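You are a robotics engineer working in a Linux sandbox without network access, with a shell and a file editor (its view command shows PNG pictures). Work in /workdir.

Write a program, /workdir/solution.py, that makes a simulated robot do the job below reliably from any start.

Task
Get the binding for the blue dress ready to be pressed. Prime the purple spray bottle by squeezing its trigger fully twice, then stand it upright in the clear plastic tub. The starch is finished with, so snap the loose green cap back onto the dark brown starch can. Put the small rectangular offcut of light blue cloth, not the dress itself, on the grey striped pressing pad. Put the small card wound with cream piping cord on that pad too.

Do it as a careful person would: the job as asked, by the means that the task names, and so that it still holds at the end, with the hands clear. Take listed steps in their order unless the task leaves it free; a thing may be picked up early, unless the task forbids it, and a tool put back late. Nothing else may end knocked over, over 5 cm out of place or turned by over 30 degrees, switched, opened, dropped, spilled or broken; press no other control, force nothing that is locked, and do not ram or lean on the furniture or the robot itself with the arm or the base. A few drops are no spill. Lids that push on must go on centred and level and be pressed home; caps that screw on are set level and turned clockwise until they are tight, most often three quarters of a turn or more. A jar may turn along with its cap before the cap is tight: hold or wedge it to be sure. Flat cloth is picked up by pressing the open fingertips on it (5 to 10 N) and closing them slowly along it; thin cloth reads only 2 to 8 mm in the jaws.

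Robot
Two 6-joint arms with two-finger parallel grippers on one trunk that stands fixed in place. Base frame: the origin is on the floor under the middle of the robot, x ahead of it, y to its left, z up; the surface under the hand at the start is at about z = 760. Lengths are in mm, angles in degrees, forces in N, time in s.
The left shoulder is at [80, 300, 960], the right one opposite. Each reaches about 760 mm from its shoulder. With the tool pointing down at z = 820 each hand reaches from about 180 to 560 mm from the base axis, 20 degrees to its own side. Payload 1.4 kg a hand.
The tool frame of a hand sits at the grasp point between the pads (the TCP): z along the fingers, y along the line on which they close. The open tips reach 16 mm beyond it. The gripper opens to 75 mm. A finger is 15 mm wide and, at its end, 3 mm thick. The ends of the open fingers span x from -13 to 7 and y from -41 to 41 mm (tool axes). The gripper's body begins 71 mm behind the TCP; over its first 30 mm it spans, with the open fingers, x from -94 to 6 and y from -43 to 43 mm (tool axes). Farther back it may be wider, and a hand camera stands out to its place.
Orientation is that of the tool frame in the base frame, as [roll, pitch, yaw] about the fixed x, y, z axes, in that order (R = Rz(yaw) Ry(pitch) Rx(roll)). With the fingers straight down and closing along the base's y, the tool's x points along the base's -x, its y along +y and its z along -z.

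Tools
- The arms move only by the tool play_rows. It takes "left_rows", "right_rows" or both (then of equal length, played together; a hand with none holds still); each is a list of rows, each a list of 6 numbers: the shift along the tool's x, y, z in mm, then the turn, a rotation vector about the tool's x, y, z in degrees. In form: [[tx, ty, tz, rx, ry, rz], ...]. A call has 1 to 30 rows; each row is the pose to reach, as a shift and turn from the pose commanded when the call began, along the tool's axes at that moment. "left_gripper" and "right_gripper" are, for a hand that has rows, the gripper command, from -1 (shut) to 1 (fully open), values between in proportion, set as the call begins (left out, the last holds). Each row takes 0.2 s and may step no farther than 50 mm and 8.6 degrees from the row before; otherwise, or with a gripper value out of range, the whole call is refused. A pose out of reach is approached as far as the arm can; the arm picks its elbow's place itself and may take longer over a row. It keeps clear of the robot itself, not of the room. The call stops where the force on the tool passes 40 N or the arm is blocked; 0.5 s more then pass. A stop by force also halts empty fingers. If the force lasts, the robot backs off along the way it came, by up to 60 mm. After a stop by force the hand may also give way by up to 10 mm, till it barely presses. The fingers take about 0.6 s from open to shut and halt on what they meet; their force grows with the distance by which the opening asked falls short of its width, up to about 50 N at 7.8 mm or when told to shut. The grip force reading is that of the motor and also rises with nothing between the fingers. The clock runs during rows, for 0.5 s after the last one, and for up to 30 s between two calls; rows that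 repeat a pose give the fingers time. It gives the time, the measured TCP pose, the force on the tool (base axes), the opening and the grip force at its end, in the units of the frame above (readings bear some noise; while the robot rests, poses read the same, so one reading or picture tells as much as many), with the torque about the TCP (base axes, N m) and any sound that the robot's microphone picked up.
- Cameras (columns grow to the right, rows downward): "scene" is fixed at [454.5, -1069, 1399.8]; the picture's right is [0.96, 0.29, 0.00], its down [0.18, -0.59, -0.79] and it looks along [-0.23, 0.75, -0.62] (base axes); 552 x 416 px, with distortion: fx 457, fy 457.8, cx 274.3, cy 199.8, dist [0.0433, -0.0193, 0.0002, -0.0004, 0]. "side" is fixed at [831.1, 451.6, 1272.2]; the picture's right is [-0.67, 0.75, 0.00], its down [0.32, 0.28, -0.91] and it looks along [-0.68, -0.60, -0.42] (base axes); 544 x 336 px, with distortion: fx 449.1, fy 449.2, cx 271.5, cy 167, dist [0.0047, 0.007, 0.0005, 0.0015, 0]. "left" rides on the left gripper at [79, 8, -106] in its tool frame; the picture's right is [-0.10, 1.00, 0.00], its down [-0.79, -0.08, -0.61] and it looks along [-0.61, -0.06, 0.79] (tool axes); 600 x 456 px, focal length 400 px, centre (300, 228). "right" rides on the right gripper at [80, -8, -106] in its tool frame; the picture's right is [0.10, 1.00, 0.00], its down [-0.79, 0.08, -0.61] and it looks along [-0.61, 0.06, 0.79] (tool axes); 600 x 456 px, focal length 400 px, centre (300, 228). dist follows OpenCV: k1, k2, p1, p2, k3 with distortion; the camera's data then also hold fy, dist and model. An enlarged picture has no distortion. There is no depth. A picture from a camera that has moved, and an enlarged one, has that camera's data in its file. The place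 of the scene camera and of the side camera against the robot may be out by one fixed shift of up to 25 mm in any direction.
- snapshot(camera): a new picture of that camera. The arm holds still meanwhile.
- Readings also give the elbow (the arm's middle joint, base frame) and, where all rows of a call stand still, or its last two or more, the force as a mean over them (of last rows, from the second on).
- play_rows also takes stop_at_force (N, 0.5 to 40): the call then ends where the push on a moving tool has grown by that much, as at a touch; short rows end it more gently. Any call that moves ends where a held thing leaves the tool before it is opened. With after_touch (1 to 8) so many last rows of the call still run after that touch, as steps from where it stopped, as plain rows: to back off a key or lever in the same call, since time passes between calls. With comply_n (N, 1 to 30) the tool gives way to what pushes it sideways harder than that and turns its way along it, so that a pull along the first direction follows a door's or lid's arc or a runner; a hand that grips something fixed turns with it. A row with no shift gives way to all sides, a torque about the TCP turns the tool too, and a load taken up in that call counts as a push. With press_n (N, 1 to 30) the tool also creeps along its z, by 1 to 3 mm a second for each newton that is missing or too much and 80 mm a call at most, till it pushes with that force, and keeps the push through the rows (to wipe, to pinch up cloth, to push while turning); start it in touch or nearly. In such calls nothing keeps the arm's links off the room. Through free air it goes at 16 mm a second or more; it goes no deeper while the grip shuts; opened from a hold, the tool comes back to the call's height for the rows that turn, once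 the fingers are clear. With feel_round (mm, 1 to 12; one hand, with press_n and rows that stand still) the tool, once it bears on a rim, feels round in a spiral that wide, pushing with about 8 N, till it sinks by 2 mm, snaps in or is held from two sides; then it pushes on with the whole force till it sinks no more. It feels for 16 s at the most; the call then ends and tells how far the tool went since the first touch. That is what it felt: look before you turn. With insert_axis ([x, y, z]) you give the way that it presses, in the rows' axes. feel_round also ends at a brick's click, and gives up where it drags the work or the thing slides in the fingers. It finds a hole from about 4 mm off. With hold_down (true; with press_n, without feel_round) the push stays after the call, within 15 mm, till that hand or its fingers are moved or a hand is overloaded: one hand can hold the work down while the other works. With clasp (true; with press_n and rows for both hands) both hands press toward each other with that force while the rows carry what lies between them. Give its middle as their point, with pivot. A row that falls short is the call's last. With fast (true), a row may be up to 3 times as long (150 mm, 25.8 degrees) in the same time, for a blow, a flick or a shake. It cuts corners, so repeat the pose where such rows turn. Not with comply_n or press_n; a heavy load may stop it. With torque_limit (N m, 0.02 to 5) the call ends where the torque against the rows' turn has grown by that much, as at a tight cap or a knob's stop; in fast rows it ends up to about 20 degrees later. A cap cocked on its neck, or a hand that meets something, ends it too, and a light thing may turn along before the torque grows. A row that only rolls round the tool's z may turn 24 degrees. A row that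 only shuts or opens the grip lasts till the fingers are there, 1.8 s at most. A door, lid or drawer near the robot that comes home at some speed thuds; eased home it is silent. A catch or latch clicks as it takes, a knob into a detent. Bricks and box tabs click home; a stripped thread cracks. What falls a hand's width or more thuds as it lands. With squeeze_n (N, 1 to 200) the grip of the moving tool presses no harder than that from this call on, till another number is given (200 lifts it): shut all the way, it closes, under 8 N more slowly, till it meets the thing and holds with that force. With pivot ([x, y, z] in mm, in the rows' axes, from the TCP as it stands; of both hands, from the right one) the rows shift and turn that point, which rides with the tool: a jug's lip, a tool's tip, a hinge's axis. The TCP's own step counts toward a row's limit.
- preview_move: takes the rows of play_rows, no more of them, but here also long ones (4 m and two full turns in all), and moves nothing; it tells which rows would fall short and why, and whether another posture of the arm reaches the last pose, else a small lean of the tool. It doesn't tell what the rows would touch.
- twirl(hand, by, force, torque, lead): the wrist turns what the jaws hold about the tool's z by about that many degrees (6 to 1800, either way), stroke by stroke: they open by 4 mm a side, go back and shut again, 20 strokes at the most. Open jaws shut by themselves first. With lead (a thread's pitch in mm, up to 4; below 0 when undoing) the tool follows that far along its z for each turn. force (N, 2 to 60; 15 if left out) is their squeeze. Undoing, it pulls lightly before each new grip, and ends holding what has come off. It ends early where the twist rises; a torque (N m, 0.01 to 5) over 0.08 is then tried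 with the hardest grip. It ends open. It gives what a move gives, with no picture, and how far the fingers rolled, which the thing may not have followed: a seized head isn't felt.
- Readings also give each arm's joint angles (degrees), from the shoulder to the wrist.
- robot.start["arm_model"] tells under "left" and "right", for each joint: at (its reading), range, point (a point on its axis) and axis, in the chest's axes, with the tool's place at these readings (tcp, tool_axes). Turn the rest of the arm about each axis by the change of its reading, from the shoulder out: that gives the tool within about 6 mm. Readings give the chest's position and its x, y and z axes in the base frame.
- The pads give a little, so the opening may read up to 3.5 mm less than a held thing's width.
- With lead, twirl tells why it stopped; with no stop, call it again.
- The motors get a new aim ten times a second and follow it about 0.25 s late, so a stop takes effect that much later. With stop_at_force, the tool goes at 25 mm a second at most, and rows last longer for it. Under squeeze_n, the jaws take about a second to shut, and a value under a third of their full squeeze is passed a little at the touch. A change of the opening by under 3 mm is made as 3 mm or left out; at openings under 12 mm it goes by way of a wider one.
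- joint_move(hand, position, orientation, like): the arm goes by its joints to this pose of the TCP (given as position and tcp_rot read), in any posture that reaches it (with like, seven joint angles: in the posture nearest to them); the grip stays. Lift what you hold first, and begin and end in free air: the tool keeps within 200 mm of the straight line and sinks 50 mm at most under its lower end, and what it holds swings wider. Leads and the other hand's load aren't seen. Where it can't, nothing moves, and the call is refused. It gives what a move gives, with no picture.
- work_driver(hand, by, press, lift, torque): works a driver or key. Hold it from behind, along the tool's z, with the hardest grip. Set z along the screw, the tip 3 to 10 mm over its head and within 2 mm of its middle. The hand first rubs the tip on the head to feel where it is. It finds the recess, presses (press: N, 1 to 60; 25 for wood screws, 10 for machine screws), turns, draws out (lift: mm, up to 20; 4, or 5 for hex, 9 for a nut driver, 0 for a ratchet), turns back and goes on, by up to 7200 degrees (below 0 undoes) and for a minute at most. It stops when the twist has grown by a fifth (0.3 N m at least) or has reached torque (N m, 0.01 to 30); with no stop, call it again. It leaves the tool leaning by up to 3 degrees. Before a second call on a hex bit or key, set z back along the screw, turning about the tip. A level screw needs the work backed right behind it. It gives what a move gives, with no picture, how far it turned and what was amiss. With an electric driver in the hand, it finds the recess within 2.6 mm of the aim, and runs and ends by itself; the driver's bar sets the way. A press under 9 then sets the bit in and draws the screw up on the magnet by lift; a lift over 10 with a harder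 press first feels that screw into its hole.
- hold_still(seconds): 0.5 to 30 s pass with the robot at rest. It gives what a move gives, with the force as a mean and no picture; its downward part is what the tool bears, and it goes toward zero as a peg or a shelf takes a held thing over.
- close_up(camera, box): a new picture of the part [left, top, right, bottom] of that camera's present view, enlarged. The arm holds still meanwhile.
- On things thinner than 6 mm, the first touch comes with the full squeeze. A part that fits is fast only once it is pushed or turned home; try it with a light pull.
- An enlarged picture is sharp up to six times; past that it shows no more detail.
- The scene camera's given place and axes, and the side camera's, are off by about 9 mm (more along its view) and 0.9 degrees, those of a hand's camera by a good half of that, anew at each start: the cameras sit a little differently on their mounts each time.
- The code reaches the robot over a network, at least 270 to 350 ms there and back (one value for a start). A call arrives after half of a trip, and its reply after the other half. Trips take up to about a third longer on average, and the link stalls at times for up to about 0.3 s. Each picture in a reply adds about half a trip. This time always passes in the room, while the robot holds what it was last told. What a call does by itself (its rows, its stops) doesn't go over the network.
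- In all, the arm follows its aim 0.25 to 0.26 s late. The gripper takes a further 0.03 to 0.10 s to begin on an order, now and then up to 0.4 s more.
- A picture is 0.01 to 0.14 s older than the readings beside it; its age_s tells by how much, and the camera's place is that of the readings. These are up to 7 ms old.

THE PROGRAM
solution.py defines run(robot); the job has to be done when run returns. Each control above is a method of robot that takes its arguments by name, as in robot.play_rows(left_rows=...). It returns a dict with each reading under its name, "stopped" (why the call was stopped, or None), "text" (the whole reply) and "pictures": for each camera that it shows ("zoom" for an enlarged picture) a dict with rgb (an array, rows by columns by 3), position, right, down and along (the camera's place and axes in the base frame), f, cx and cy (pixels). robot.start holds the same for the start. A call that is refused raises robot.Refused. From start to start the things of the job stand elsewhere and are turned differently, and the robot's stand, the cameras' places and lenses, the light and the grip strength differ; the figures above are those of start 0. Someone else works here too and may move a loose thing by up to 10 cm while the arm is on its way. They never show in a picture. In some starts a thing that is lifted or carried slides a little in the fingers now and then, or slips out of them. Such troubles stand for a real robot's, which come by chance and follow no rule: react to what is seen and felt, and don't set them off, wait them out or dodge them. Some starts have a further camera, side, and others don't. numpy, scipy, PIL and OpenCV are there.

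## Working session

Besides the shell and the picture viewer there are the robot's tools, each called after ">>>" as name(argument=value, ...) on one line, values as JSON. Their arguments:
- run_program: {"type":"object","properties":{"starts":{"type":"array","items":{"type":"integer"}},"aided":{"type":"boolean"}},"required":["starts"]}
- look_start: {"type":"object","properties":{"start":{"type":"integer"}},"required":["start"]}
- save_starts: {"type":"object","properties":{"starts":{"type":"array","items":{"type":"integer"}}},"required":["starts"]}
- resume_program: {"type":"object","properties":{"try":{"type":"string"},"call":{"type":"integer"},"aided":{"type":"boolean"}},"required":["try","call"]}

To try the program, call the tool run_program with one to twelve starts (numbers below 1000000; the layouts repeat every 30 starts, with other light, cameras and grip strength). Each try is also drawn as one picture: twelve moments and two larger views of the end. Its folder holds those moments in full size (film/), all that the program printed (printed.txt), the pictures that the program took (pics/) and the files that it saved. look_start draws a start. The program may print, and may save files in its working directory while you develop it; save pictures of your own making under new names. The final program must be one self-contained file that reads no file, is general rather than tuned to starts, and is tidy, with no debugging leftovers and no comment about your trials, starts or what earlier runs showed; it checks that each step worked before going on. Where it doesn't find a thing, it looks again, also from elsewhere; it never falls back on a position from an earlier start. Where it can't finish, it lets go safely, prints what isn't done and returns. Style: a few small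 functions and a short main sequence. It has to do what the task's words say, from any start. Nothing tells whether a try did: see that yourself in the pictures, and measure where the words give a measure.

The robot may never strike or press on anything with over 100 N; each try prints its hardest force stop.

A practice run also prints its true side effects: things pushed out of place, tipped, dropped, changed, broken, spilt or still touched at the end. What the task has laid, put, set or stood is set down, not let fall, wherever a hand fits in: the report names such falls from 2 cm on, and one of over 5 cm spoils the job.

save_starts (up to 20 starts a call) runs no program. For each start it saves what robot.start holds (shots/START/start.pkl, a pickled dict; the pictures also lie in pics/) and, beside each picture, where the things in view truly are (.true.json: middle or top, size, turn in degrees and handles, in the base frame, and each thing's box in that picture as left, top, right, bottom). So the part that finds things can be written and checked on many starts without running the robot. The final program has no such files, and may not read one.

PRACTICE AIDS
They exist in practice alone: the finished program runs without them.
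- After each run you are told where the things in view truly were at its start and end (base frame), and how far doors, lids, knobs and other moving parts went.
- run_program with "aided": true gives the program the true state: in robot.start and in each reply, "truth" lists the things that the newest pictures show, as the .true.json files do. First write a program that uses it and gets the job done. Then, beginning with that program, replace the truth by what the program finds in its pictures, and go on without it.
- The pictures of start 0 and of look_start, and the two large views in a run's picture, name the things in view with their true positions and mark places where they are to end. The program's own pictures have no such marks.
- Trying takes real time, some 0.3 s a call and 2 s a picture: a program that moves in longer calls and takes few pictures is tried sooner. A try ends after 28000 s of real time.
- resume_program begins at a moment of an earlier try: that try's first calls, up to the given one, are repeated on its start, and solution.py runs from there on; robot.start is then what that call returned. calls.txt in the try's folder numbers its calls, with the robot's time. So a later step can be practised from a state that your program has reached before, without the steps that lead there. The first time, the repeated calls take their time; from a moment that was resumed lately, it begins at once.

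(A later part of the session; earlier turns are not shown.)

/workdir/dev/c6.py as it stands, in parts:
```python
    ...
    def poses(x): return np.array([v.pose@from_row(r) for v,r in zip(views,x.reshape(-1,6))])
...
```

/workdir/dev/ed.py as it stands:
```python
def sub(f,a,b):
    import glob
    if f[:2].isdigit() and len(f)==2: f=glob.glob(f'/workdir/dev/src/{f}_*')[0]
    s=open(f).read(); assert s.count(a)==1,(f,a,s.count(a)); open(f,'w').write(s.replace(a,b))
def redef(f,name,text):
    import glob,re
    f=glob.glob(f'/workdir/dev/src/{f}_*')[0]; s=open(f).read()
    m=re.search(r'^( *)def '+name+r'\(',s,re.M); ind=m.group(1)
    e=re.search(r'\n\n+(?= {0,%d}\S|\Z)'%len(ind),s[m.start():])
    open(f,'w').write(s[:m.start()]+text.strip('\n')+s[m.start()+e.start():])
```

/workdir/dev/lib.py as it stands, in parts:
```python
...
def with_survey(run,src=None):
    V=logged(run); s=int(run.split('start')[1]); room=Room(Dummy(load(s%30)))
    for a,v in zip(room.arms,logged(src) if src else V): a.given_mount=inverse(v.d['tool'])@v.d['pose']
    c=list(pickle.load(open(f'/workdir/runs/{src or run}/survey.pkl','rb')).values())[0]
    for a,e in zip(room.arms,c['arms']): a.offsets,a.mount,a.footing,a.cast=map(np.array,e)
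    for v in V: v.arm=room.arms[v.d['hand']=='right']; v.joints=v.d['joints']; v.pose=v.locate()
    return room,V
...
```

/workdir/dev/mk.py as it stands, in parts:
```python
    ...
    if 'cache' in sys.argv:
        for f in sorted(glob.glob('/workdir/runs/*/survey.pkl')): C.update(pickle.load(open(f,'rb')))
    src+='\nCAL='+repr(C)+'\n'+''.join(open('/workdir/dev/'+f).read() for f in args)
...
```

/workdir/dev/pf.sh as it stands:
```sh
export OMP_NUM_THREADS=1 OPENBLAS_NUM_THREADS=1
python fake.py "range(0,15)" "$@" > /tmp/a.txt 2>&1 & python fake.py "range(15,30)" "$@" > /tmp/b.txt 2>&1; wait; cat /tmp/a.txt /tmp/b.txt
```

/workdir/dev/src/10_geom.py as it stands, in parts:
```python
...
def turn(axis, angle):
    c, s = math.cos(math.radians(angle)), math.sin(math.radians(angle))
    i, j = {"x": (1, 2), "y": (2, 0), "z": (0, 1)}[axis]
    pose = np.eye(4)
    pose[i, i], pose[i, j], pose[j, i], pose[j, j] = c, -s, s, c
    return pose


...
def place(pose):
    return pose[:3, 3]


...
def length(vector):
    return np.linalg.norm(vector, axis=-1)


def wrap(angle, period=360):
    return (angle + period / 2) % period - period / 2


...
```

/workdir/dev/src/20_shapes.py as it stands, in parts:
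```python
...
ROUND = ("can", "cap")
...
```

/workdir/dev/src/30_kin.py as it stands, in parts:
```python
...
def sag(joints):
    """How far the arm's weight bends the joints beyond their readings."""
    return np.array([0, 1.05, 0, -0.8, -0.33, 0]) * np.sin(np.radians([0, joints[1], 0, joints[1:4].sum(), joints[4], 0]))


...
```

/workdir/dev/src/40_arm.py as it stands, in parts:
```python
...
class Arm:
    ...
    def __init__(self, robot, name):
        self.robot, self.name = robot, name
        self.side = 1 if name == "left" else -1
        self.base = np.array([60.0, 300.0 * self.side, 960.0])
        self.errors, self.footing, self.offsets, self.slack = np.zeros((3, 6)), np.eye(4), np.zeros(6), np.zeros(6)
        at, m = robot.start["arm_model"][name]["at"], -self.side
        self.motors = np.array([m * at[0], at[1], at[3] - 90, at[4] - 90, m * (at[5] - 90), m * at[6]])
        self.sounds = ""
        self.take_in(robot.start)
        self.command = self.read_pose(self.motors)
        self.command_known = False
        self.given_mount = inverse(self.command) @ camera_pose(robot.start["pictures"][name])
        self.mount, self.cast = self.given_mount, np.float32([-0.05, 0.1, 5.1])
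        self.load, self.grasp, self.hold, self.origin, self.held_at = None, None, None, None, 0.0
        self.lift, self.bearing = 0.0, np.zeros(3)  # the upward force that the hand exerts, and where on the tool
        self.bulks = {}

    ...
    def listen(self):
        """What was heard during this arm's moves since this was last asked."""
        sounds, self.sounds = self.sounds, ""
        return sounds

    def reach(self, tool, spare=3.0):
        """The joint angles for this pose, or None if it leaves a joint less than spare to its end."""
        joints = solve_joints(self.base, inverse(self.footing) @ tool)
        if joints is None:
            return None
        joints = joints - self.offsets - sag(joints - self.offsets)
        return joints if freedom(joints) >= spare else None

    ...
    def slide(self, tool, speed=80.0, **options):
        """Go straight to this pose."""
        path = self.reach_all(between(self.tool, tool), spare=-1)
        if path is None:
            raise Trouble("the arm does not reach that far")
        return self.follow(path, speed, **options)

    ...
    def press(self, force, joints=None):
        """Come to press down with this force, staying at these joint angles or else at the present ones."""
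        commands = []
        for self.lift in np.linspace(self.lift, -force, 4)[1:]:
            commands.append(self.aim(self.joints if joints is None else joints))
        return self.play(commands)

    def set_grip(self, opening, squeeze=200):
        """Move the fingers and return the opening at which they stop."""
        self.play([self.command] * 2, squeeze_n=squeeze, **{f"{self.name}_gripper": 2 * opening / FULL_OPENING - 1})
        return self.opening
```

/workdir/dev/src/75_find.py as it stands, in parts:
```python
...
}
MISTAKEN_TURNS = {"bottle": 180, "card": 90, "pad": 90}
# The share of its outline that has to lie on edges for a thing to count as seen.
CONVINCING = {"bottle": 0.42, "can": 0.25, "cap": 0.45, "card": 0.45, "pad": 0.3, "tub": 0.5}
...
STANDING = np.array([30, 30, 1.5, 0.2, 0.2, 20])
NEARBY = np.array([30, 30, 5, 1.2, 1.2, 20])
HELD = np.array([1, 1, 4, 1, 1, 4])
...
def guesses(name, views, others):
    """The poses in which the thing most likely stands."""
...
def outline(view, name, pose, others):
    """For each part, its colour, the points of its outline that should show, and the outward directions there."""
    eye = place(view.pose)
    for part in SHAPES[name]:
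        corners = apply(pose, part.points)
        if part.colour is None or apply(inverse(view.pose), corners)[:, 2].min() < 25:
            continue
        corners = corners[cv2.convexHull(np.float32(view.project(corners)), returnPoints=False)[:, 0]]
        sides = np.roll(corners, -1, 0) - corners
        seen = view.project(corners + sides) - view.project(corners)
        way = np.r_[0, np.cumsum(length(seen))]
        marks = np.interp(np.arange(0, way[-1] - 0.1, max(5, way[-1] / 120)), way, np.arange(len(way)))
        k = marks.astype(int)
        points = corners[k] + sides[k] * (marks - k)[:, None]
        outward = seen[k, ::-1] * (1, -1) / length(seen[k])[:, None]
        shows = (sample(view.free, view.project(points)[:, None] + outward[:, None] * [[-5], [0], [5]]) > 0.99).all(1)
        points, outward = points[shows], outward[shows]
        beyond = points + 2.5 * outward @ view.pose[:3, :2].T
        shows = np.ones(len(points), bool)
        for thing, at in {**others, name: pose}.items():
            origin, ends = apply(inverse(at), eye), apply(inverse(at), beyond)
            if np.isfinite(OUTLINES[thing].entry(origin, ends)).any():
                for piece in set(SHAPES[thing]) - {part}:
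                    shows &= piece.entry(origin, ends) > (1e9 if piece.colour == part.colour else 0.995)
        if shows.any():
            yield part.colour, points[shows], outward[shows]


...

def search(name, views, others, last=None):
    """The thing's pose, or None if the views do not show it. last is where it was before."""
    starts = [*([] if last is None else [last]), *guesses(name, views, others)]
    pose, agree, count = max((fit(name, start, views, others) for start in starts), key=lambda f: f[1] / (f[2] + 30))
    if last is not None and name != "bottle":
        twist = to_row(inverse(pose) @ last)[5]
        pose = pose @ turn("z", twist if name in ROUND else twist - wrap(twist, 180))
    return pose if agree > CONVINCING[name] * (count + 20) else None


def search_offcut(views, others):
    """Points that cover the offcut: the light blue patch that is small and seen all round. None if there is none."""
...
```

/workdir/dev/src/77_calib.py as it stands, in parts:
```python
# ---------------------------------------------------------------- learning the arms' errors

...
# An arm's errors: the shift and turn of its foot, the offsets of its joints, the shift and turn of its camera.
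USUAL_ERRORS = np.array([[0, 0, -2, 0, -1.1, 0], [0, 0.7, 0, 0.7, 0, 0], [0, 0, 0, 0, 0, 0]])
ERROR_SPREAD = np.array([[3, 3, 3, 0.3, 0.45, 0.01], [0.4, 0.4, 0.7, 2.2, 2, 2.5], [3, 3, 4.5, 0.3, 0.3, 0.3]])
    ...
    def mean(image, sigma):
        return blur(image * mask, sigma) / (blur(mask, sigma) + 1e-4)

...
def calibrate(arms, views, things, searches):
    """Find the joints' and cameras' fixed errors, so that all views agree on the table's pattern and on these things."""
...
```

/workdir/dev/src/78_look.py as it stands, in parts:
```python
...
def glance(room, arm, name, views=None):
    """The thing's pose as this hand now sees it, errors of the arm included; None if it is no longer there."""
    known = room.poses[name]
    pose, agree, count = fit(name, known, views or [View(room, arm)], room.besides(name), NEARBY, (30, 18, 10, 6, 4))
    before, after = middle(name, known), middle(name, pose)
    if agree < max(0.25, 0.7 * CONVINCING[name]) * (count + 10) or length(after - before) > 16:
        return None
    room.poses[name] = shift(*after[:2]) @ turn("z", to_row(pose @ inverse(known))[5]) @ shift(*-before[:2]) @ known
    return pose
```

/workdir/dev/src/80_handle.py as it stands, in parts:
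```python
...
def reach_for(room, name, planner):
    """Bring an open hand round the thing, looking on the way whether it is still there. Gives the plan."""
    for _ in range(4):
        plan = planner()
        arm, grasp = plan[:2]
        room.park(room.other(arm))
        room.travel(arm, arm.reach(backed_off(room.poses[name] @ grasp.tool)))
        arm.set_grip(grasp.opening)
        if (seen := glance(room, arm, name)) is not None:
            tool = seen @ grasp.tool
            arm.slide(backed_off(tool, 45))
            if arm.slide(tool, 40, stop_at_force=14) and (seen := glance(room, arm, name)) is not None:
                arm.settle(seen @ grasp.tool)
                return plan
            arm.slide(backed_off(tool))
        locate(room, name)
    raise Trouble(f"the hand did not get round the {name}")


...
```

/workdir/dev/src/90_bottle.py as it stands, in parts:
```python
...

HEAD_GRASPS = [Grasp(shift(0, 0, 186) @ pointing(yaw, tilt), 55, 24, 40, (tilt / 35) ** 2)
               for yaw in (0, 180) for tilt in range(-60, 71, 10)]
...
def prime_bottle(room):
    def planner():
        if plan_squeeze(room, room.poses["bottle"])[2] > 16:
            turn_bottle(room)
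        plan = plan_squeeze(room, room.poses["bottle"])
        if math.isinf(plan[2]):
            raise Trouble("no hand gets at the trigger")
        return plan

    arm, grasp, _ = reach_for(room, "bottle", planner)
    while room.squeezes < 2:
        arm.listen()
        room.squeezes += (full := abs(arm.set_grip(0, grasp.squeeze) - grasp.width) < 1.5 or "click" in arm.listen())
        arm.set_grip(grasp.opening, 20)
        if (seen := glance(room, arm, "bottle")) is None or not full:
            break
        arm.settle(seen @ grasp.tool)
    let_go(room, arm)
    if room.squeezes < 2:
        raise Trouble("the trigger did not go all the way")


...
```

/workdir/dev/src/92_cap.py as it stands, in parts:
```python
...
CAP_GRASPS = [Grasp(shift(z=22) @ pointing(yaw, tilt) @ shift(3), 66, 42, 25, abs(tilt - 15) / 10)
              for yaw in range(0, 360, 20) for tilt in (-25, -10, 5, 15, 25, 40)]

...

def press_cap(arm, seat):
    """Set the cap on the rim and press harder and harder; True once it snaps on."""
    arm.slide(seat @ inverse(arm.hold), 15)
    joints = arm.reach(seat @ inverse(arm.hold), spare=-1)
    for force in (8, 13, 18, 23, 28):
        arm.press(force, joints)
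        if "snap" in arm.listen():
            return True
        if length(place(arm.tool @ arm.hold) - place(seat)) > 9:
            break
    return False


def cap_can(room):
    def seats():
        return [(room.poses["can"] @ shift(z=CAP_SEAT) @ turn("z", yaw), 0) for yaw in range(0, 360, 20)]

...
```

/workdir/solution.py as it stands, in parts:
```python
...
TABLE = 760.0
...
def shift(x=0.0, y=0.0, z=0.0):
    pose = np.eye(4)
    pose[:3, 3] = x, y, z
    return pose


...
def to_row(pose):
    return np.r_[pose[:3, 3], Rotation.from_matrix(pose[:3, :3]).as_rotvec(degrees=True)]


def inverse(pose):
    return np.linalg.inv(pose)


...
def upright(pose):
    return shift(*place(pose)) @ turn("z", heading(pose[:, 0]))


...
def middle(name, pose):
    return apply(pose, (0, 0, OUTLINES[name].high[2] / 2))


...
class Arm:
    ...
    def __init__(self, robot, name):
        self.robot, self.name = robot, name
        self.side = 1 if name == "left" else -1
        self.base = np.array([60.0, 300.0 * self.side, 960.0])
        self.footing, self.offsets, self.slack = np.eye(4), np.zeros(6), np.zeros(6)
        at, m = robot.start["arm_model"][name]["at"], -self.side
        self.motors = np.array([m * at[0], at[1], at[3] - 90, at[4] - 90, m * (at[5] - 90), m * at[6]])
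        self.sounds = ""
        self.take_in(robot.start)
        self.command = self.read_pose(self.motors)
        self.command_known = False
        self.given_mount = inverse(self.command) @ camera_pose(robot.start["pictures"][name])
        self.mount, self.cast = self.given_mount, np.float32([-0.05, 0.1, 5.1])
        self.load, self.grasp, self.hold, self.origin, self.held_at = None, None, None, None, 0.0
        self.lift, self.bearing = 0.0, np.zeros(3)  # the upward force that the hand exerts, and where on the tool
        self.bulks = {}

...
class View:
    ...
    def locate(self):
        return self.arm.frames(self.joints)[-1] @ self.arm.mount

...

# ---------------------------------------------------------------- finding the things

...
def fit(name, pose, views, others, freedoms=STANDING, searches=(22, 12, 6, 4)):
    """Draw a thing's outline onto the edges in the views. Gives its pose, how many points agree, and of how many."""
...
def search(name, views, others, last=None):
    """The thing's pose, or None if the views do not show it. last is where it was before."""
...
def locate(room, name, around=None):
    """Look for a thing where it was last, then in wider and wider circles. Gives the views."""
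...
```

```bash
cd /workdir/dev; cp src/77_calib.py /tmp/calib_joint.py; python - <<'E'
import re
s=open('/workdir/runs/014_start2/solution.py').read()
a=s.index("# ---------------------------------------------------------------- learning the arms' errors"); b=s.index("# ---------------------------------------------------------------- finding the things")
open('/workdir/dev/src/70_calib.py','w').write(s[a:b])
from ed import *
sub('40','self.errors, self.footing, self.offsets, self.slack = np.zeros((3, 6)), np.eye(4), np.zeros(6), np.zeros(6)','self.footing, self.offsets, self.slack = np.eye(4), np.zeros(6), np.zeros(6)')
E
rm src/77_calib.py
cat > g5.py <<'E'
from lib import *
import lib,re,sys,os,time
np.set_printoptions(precision=1,floatmode='fixed')
RUNS="014_start35 014_start38 014_start41 014_start48 014_start57 012_start14 012_start15 012_start16 011_start0 011_start2".split()
D=[]
for run in RUNS:
    room,V=with_survey(run); G=[]; n={}
    for l in open(f'/workdir/runs/{run}/log.txt'):
        m=re.search(r'v(\d+) glance (\w+) (\w+) ',l)
        if m:
            n[m[3]]=n.get(m[3],0)+1
            if (m[3],n[m[3]]) in (('bottle',2),('cap',2)): G.append((int(m[1]),m[3]))
    D.append((room,V[:G[0][0]-1],[(V[k],nm) for k,nm in G],V[G[0][0]-1].d['poses']))
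for cfg in sys.argv[1:]:
    c=eval(cfg); ALL=[]; R=[]; EE=[]
    lib.sag=lambda q:np.array([0,c[0]*math.sin(math.radians(q[1]))+c[1]*math.cos(math.radians(q[1]+q[2]-14)),c[2]*math.cos(math.radians(q[1]+q[2]-14)),c[3]*math.sin(math.radians(q[1:4].sum())),c[4]*math.sin(math.radians(q[4])),0])-np.array([0,.9*c[1],.9*c[2],0,0,0])
    for room,S,G,P0 in D:
        R.append(np.mean(calibrate(room.arms,S).clip(0,3)))
        for v,name in G:
            oth={a:b for a,b in P0.items() if a!=name}; P=fit(name,P0[name],S,oth)[0]; P=shift(z=TABLE-P[2,3])@upright(P); oth.pop('bottle',0)
            v.pose=v.locate(); p,a,n=fit(name,P,[v],oth,np.array([30,30,6,1,1,20])); ALL.append(middle(name,p)-middle(name,P))
        EE+=[np.r_[to_row(shift(*-a.base)@a.footing@shift(*a.base))[[0,2,4]],a.offsets[1:4],to_row(inverse(a.given_mount)@a.mount)[:3]] for a in room.arms]
    print(cfg,np.mean(ALL,0),np.std(ALL,0),f'{np.mean(R):.3f}',np.mean(EE,0),np.array(ALL)[:,2],flush=True)
E
export OMP_NUM_THREADS=1 OPENBLAS_NUM_THREADS=1; python g5.py 1.05,0,0,-.8,-.33 .4,0,0,-.8,-.33 1.05,0,0,-.2,-.33 > /tmp/a.txt 2>&1 & python g5.py 1.05,.7,.7,-.8,-.33 .7,.7,.7,-.8,-.33 .7,.7,.7,-1.3,-.33 > /tmp/b.txt 2>&1; wait; cat /tmp/a.txt /tmp/b.txt
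```

```text
1.05,0,0,-.8,-.33 [-0.9  0.0 -4.1] [1.7 1.5 1.8] 0.609 [ 0.0 -4.9 -0.9 -0.2  1.0  0.2  0.5  0.5  3.2] [-3.1  0.2 -3.4 -4.1 -2.2 -4.4 -6.5 -6.5 -5.9 -5.0 -4.9 -2.9 -4.2]
.4,0,0,-.8,-.33 [-1.5 -0.3 -0.7] [1.6 1.6 1.5] 0.588 [ 0.0 -1.5 -0.9  0.4  0.5  0.2  0.2 -0.6  2.9] [ 0.7  1.7 -0.8 -0.1 -0.3 -1.3 -5.0 -1.0 -0.9 -1.2  0.7 -0.0 -0.9]
1.05,0,0,-.2,-.33 [ 0.3 -0.1 -3.6] [2.2 1.9 1.9] 0.614 [ 0.0 -6.0 -0.8 -0.2  0.5  0.6  0.5  0.4  2.5] [-2.6  1.1 -3.0 -3.6 -2.5 -3.3 -6.1 -7.2 -5.0 -4.4 -3.9 -2.5 -3.5]
1.05,.7,.7,-.8,-.33 [ 0.7 -0.1 -3.5] [2.5 2.1 1.7] 0.615 [ 0.0 -6.5 -0.8 -0.2  0.4  0.6  0.5  0.5  3.2] [-3.3  0.7 -2.6 -4.4 -1.7 -4.4 -4.5 -6.3 -4.6 -4.4 -4.1 -1.8 -4.2]
.7,.7,.7,-.8,-.33 [ 0.4 -0.3 -1.6] [2.5 2.1 1.3] 0.595 [ 0.0 -4.7 -0.8  0.1  0.1  0.6  0.3 -0.1  3.0] [-1.2  1.5 -1.2 -2.1 -0.6 -2.5 -3.7 -3.2 -2.0 -2.3 -1.2 -0.4 -2.5]
.7,.7,.7,-1.3,-.33 [-0.6 -0.1 -2.1] [2.0 1.9 1.3] 0.624 [ 0.0 -3.6 -0.9  0.1  0.5  0.2  0.3 -0.0  3.6] [-1.6  0.7 -1.9 -2.8 -0.3 -3.6 -3.8 -2.7 -2.4 -2.8 -2.2 -0.7 -2.9]
```

```bash
cd /workdir/dev; export OMP_NUM_THREADS=1 OPENBLAS_NUM_THREADS=1; python g5.py .3,.3,.3,-.55,-.33 .3,.3,.3,-.55,0 .3,.3,.3,-.55,-.7 > /tmp/a.txt 2>&1 & python g5.py .3,0,0,-.55,-.33 0,0,0,-.55,-.33 .3,.3,.3,-.3,-.33 > /tmp/b.txt 2>&1; wait; cat /tmp/a.txt /tmp/b.txt
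```

```text
.3,.3,.3,-.55,-.33 [-0.4 -0.6  0.3] [2.0 1.8 1.5] 0.587 [ 0.0 -2.2 -0.9  0.5 -0.0  0.6  0.2 -0.8  2.6] [ 1.5  2.6  0.2  0.8  0.2 -0.3 -3.8 -0.4  0.6 -0.0  2.2  0.9 -0.0]
.3,.3,.3,-.55,0 [-1.3 -0.3 -0.1] [1.8 2.2 1.6] 0.599 [-0.0 -2.8 -0.8  0.5  0.2  0.3  0.0  0.2  0.7] [ 0.8  2.0  0.1 -0.4  0.4 -1.9 -4.1 -0.4  0.4  0.0  1.8  1.0 -1.4]
.3,.3,.3,-.55,-.7 [ 0.6 -0.8  0.7] [2.4 2.3 1.7] 0.582 [ 0.0 -1.6 -1.0  0.5 -0.3  0.9  0.3 -2.0  4.6] [ 2.5  2.8 -0.1  2.3 -0.3  1.4 -3.7 -0.4  0.7 -0.0  2.4  0.6  1.4]
.3,0,0,-.55,-.33 [-1.1 -0.5  0.1] [1.7 1.6 1.7] 0.583 [-0.0 -1.5 -0.9  0.5  0.2  0.4  0.2 -0.8  2.5] [ 1.8  2.3 -0.2  0.9 -0.0 -0.4 -4.8 -0.5  0.0 -0.2  1.8  0.4 -0.1]
0,0,0,-.55,-.33 [-1.4 -0.7  1.6] [1.7 1.8 2.0] 0.593 [-0.0  0.1 -0.9  0.8 -0.0  0.4  0.0 -1.4  2.4] [ 3.5  3.0  1.2  2.9  0.5  1.1 -4.1  2.0  2.2  1.2  4.4  1.8  1.4]
.3,.3,.3,-.3,-.33 [ 0.1 -0.6  0.5] [2.2 1.9 1.6] 0.590 [ 0.0 -2.8 -0.9  0.5 -0.2  0.8  0.1 -0.8  2.2] [ 1.7  2.8  0.2  0.9 -0.1  0.1 -3.8 -0.8  1.0  0.3  2.6  1.0  0.3]
```

```bash
cd /workdir/dev; for f in /workdir/runs/*/survey.pkl; do cp $f ${f%.pkl}_old.pkl; done; sed -i "s#runs/\*/survey.pkl')): C#runs/*/survey.pkl')):\n            if f.split('/')[-2][:3]>'014': C#" mk.py; python - <<'E'
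from ed import *
sub('30','[0, 1.05, 0, -0.8, -0.33, 0]','[0, 0.35, 0, -0.6, -0.25, 0]')
sub('70','[[0, 0, -2, 0, -1.1, 0], [0, 0.7, 0, 0.7, 0, 0], [0, 0, 0, 0, 0, 0]]','[[0, 0, -1.5, 0, -0.9, 0], [0, 0.5, 0.2, 0.4, 0, 0], [0, 0, 0, 0, 0, 0]]')
sub('75','NEARBY = np.array([30, 30, 5, 1.2, 1.2, 20])','NEARBY = np.array([15, 15, 3, 0.7, 0.7, 15])')
sub('75','''        points, outward = points[shows], outward[shows]
        beyond''','''        shows &= points[:, 2] > pose[2, 3] + IN_SHADOW.get(name, -math.inf)
        points, outward = points[shows], outward[shows]
        beyond''')
sub('75','MISTAKEN_TURNS =','IN_SHADOW = {"card": 12}  # the height below which a thing is too dark to show its colour\nMISTAKEN_TURNS =')
redef('75','search','''
def search(name, views, others, last=None):
    """The thing's pose, or None if the views do not show it. last is where it was before."""
    starts = [*([] if last is None else [last]), *guesses(name, views, others)]
    fits = [(*fit(name, start, views, others), start) for start in starts]
    pose, agree, count, start = max(fits, key=lambda found: found[1] / (found[2] + 30))
    if last is not None and name != "bottle":
        twist = to_row(inverse(pose) @ last)[5]
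        pose = pose @ turn("z", twist if name in ROUND else twist - wrap(twist, 180))
    return shift(z=start[2, 3] - pose[2, 3]) @ upright(pose) if agree > CONVINCING[name] * (count + 20) else None
''')
sub('78','(30, 18, 10, 6, 4)','(18, 12, 7, 4)')
sub('80','arm.slide(tool, 40, stop_at_force=14)','arm.slide(tool, 35)')
sub('90','''        arm.set_grip(grasp.opening, 20)
''','''        arm.set_grip(grasp.opening, 20)
        room.poses["bottle"] = room.poses["bottle"] @ shift(-TRIGGER_TRAVEL / 2)
''')
sub('90','HEAD_GRASPS = ','TRIGGER_TRAVEL = 13.0\nHEAD_GRASPS = ')
sub('92','for yaw in range(0, 360, 20) for tilt in (-25, -10, 5, 15, 25, 40)]','for yaw in range(0, 360, 15) for tilt in (-10, 5, 15, 25)]')
sub('92','turn("z", yaw), 0) for yaw in range(0, 360, 20)]','turn("z", yaw), 0) for yaw in range(0, 360, 15)]')
redef('92','press_cap','''
def press_cap(arm, seat):
    """Set the cap on the rim and press harder and harder; True once it snaps on."""
    arm.listen()
    arm.slide(seat @ inverse(arm.hold), 15)
    for force in (3, 6, 10, 14, 18, 22, 26):
        miss = place(arm.tool @ arm.hold) - place(seat)
        if length(miss[:2]) > 6 or not -16 < miss[2] < 8:
            break
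        arm.press(force, arm.reach(shift(z=miss[2] - 1) @ seat @ inverse(arm.hold), spare=-1))
        if "snap" in arm.listen():
            return True
    return False
''')
E
cat mk.py | head -8; bash pf.sh prime_bottle stow_bottle cap_can lay_offcut lay_card
```

```text
import sys,glob,pickle,numpy as np
src=''.join(open(f).read() for f in sorted(glob.glob('/workdir/dev/src/*.py')))
args=[a for a in sys.argv[1:] if a!='cache']
if args:
    C={}
    if 'cache' in sys.argv:
        for f in sorted(glob.glob('/workdir/runs/*/survey.pkl')):
            if f.split('/')[-2][:3]>'014': C.update(pickle.load(open(f,'rb')))
0 botR57/g35/f26 botR31/g40/f51 h66 capR9/g16/f51 h151 cloR5/f49 carR19/g17/f39 h67 11s
1 botL57/g40/f32 botL31/g40/f49 h66 capL15/g35/f43 h151 cloR25/f24 carR20/g14/f31 h61 12s
2 botR50/g40/f56 h20 botL65/g40/f18 botL31/g40/f39 h66 capL25/g20/f60 h151 cloR25/f19 carR30/g28/f58 h38 8s
3 botL31/g40/f37 h24 botL65/g35/f18 botL31/g40/f48 h66 capR15/g30/f52 h151 cloR4/f18 carR1/g40/f37 h38 7s
4 botL31/g40/f47 h25 botL65/g40/f23 botL31/g40/f48 h66 capR15/g27/f49 h151 cloR4/f18 carR1/g40/f38 h38 6s
5 botR40/g40/f37 h21 botR65/g40/f13 botL41/g40/f43 h66 capR6/g16/f39 h151 cloR15/f25 carR10/g14/f48 h37 9s
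6 botR40/g40/f48 h21 botR65/g37/f15 botR60/g40/f61 h66 capR16/g18/f41 h151 cloR25/f28 carR1/g40/f26 h37 8s
7 botL57/g40/f10 botL31/g40/f42 h66 capL25/g21/f46 h151 cloR15/f23 carR20/g11/f65 h37 11s
8 botL31/g40/f42 h24 botL65/g38/f21 botL31/g40/f48 h66 capR25/g33/f61 h151 cloR4/f18 carR11/g21/f59 h38 5s
9 botL30/g40/f41 h20 botL65/g40/f20 botL31/g40/f41 h66 capL5/g16/f50 h151 cloR35/f29 carR10/g20/f43 h37 6s
10 botL31/g40/f50 h24 botL65/g40/f21 botL31/g40/f46 h66 capR15/g24/f46 h151 cloR15/f23 carR10/g30/f15 h37 7s
11 botR60/g40/f31 h21 botL65/g40/f19 botL31/g40/f40 h66 capL15/g40/f62 h151 cloR35/f28 carR30/g37/f34 h41 6s
12 botL31/g40/f48 h25 botL65/g35/f23 botL31/g40/f47 h66 capR15/g39/f49 h151 cloR15/f14 carR10/g30/f35 h65 6s
13 botL50/g40/f39 h21 botL65/g40/f14 botL50/g40/f55 h66 capR15/g10/f50 h151 cloR25/f28 carR30/g30/f27 h38 8s
14 botL65/g40/f21 botL31/g40/f44 h66 capL6/g24/f50 h151 cloR35/f34 carR20/g16/f27 h41 5s
15 botL65/g36/f24 botL31/g40/f49 h66 capR15/g29/f29 h151 cloR25/f20 carR20/g30/f41 h38 10s
16 botL57/g40/f32 botL31/g40/f49 h66 capL15/g30/f43 h151 cloR25/f24 carR10/g39/f10 h37 9s
17 botL31/g40/f48 h25 botL57/g40/f31 botL31/g40/f48 h66 capL25/g30/f50 h151 cloR35/f27 carR20/g29/f26 h37 9s
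18 botR61/g40/f49 h24 botL65/g40/f21 botL40/g40/f56 h66 capR15/g16/f36 h151 cloR25/f19 carR10/g17/f37 h37 7s
19 botL57/g40/f30 botL31/g40/f43 h66 capR15/g26/f44 h151 cloR15/f25 carR1/g26/f28 h37 7s
20 botL41/g40/f36 h26 botL65/g40/f19 botL31/g40/f41 h66 capL25/g25/f55 h151 cloR35/f29 carR30/g36/f58 h39 9s
21 botL41/g40/f39 h25 botL65/g40/f11 botL31/g40/f42 h66 capR15/g40/f57 h151 cloR15/f27 carR1/g28/f37 h37 6s
22 botL31/g40/f47 h25 botL65/g32/f23 botL31/g40/f48 h66 capR15/g39/f29 h151 cloR25/f24 carR10/g26/f21 h38 6s
23 botR50/g40/f39 h21 botL65/g40/f19 botL31/g40/f44 h66 capR15/g22/f52 h151 cloR15/f36 carR1/g12/f31 h38 6s
24 botL31/g40/f44 h25 botL65/g40/f19 botL31/g40/f45 h66 capR25/g39/f51 h151 cloR25/f24 carR1/g37/f44 h37 9s
25 botR50/g40/f42 h21 botL65/g40/f11 botL31/g40/f43 h66 capL25/g35/f54 h151 cloR25/f34 carR20/g38/f46 h38 5s
26 botL40/g40/f47 h20 botL65/g40/f18 botL40/g40/f53 h66 capR15/g34/f44 h151 cloR15/f28 carR10/g26/f49 h37 6s
27 botL65/g40/f14 botL40/g40/f52 h66 capR15/g40/f36 h151 cloR25/f19 carL29/g23/f14 carR30/g37/f34 h80 8s
28 botL31/g40/f48 h25 botL65/g37/f23 botL31/g40/f46 h66 capL6/g23/f56 h151 cloR25/f24 carR10/g40/f39 h38 6s
29 botR50/g40/f73 h19 botL65/g40/f23 botL31/g40/f47 h66 capR15/g32/f54 h151 cloR4/f18 carR10/g26/f47 h45 5s
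```

```bash
cd /workdir/dev; python mk.py cache x_dbg.py
```

```text
(no output)
```

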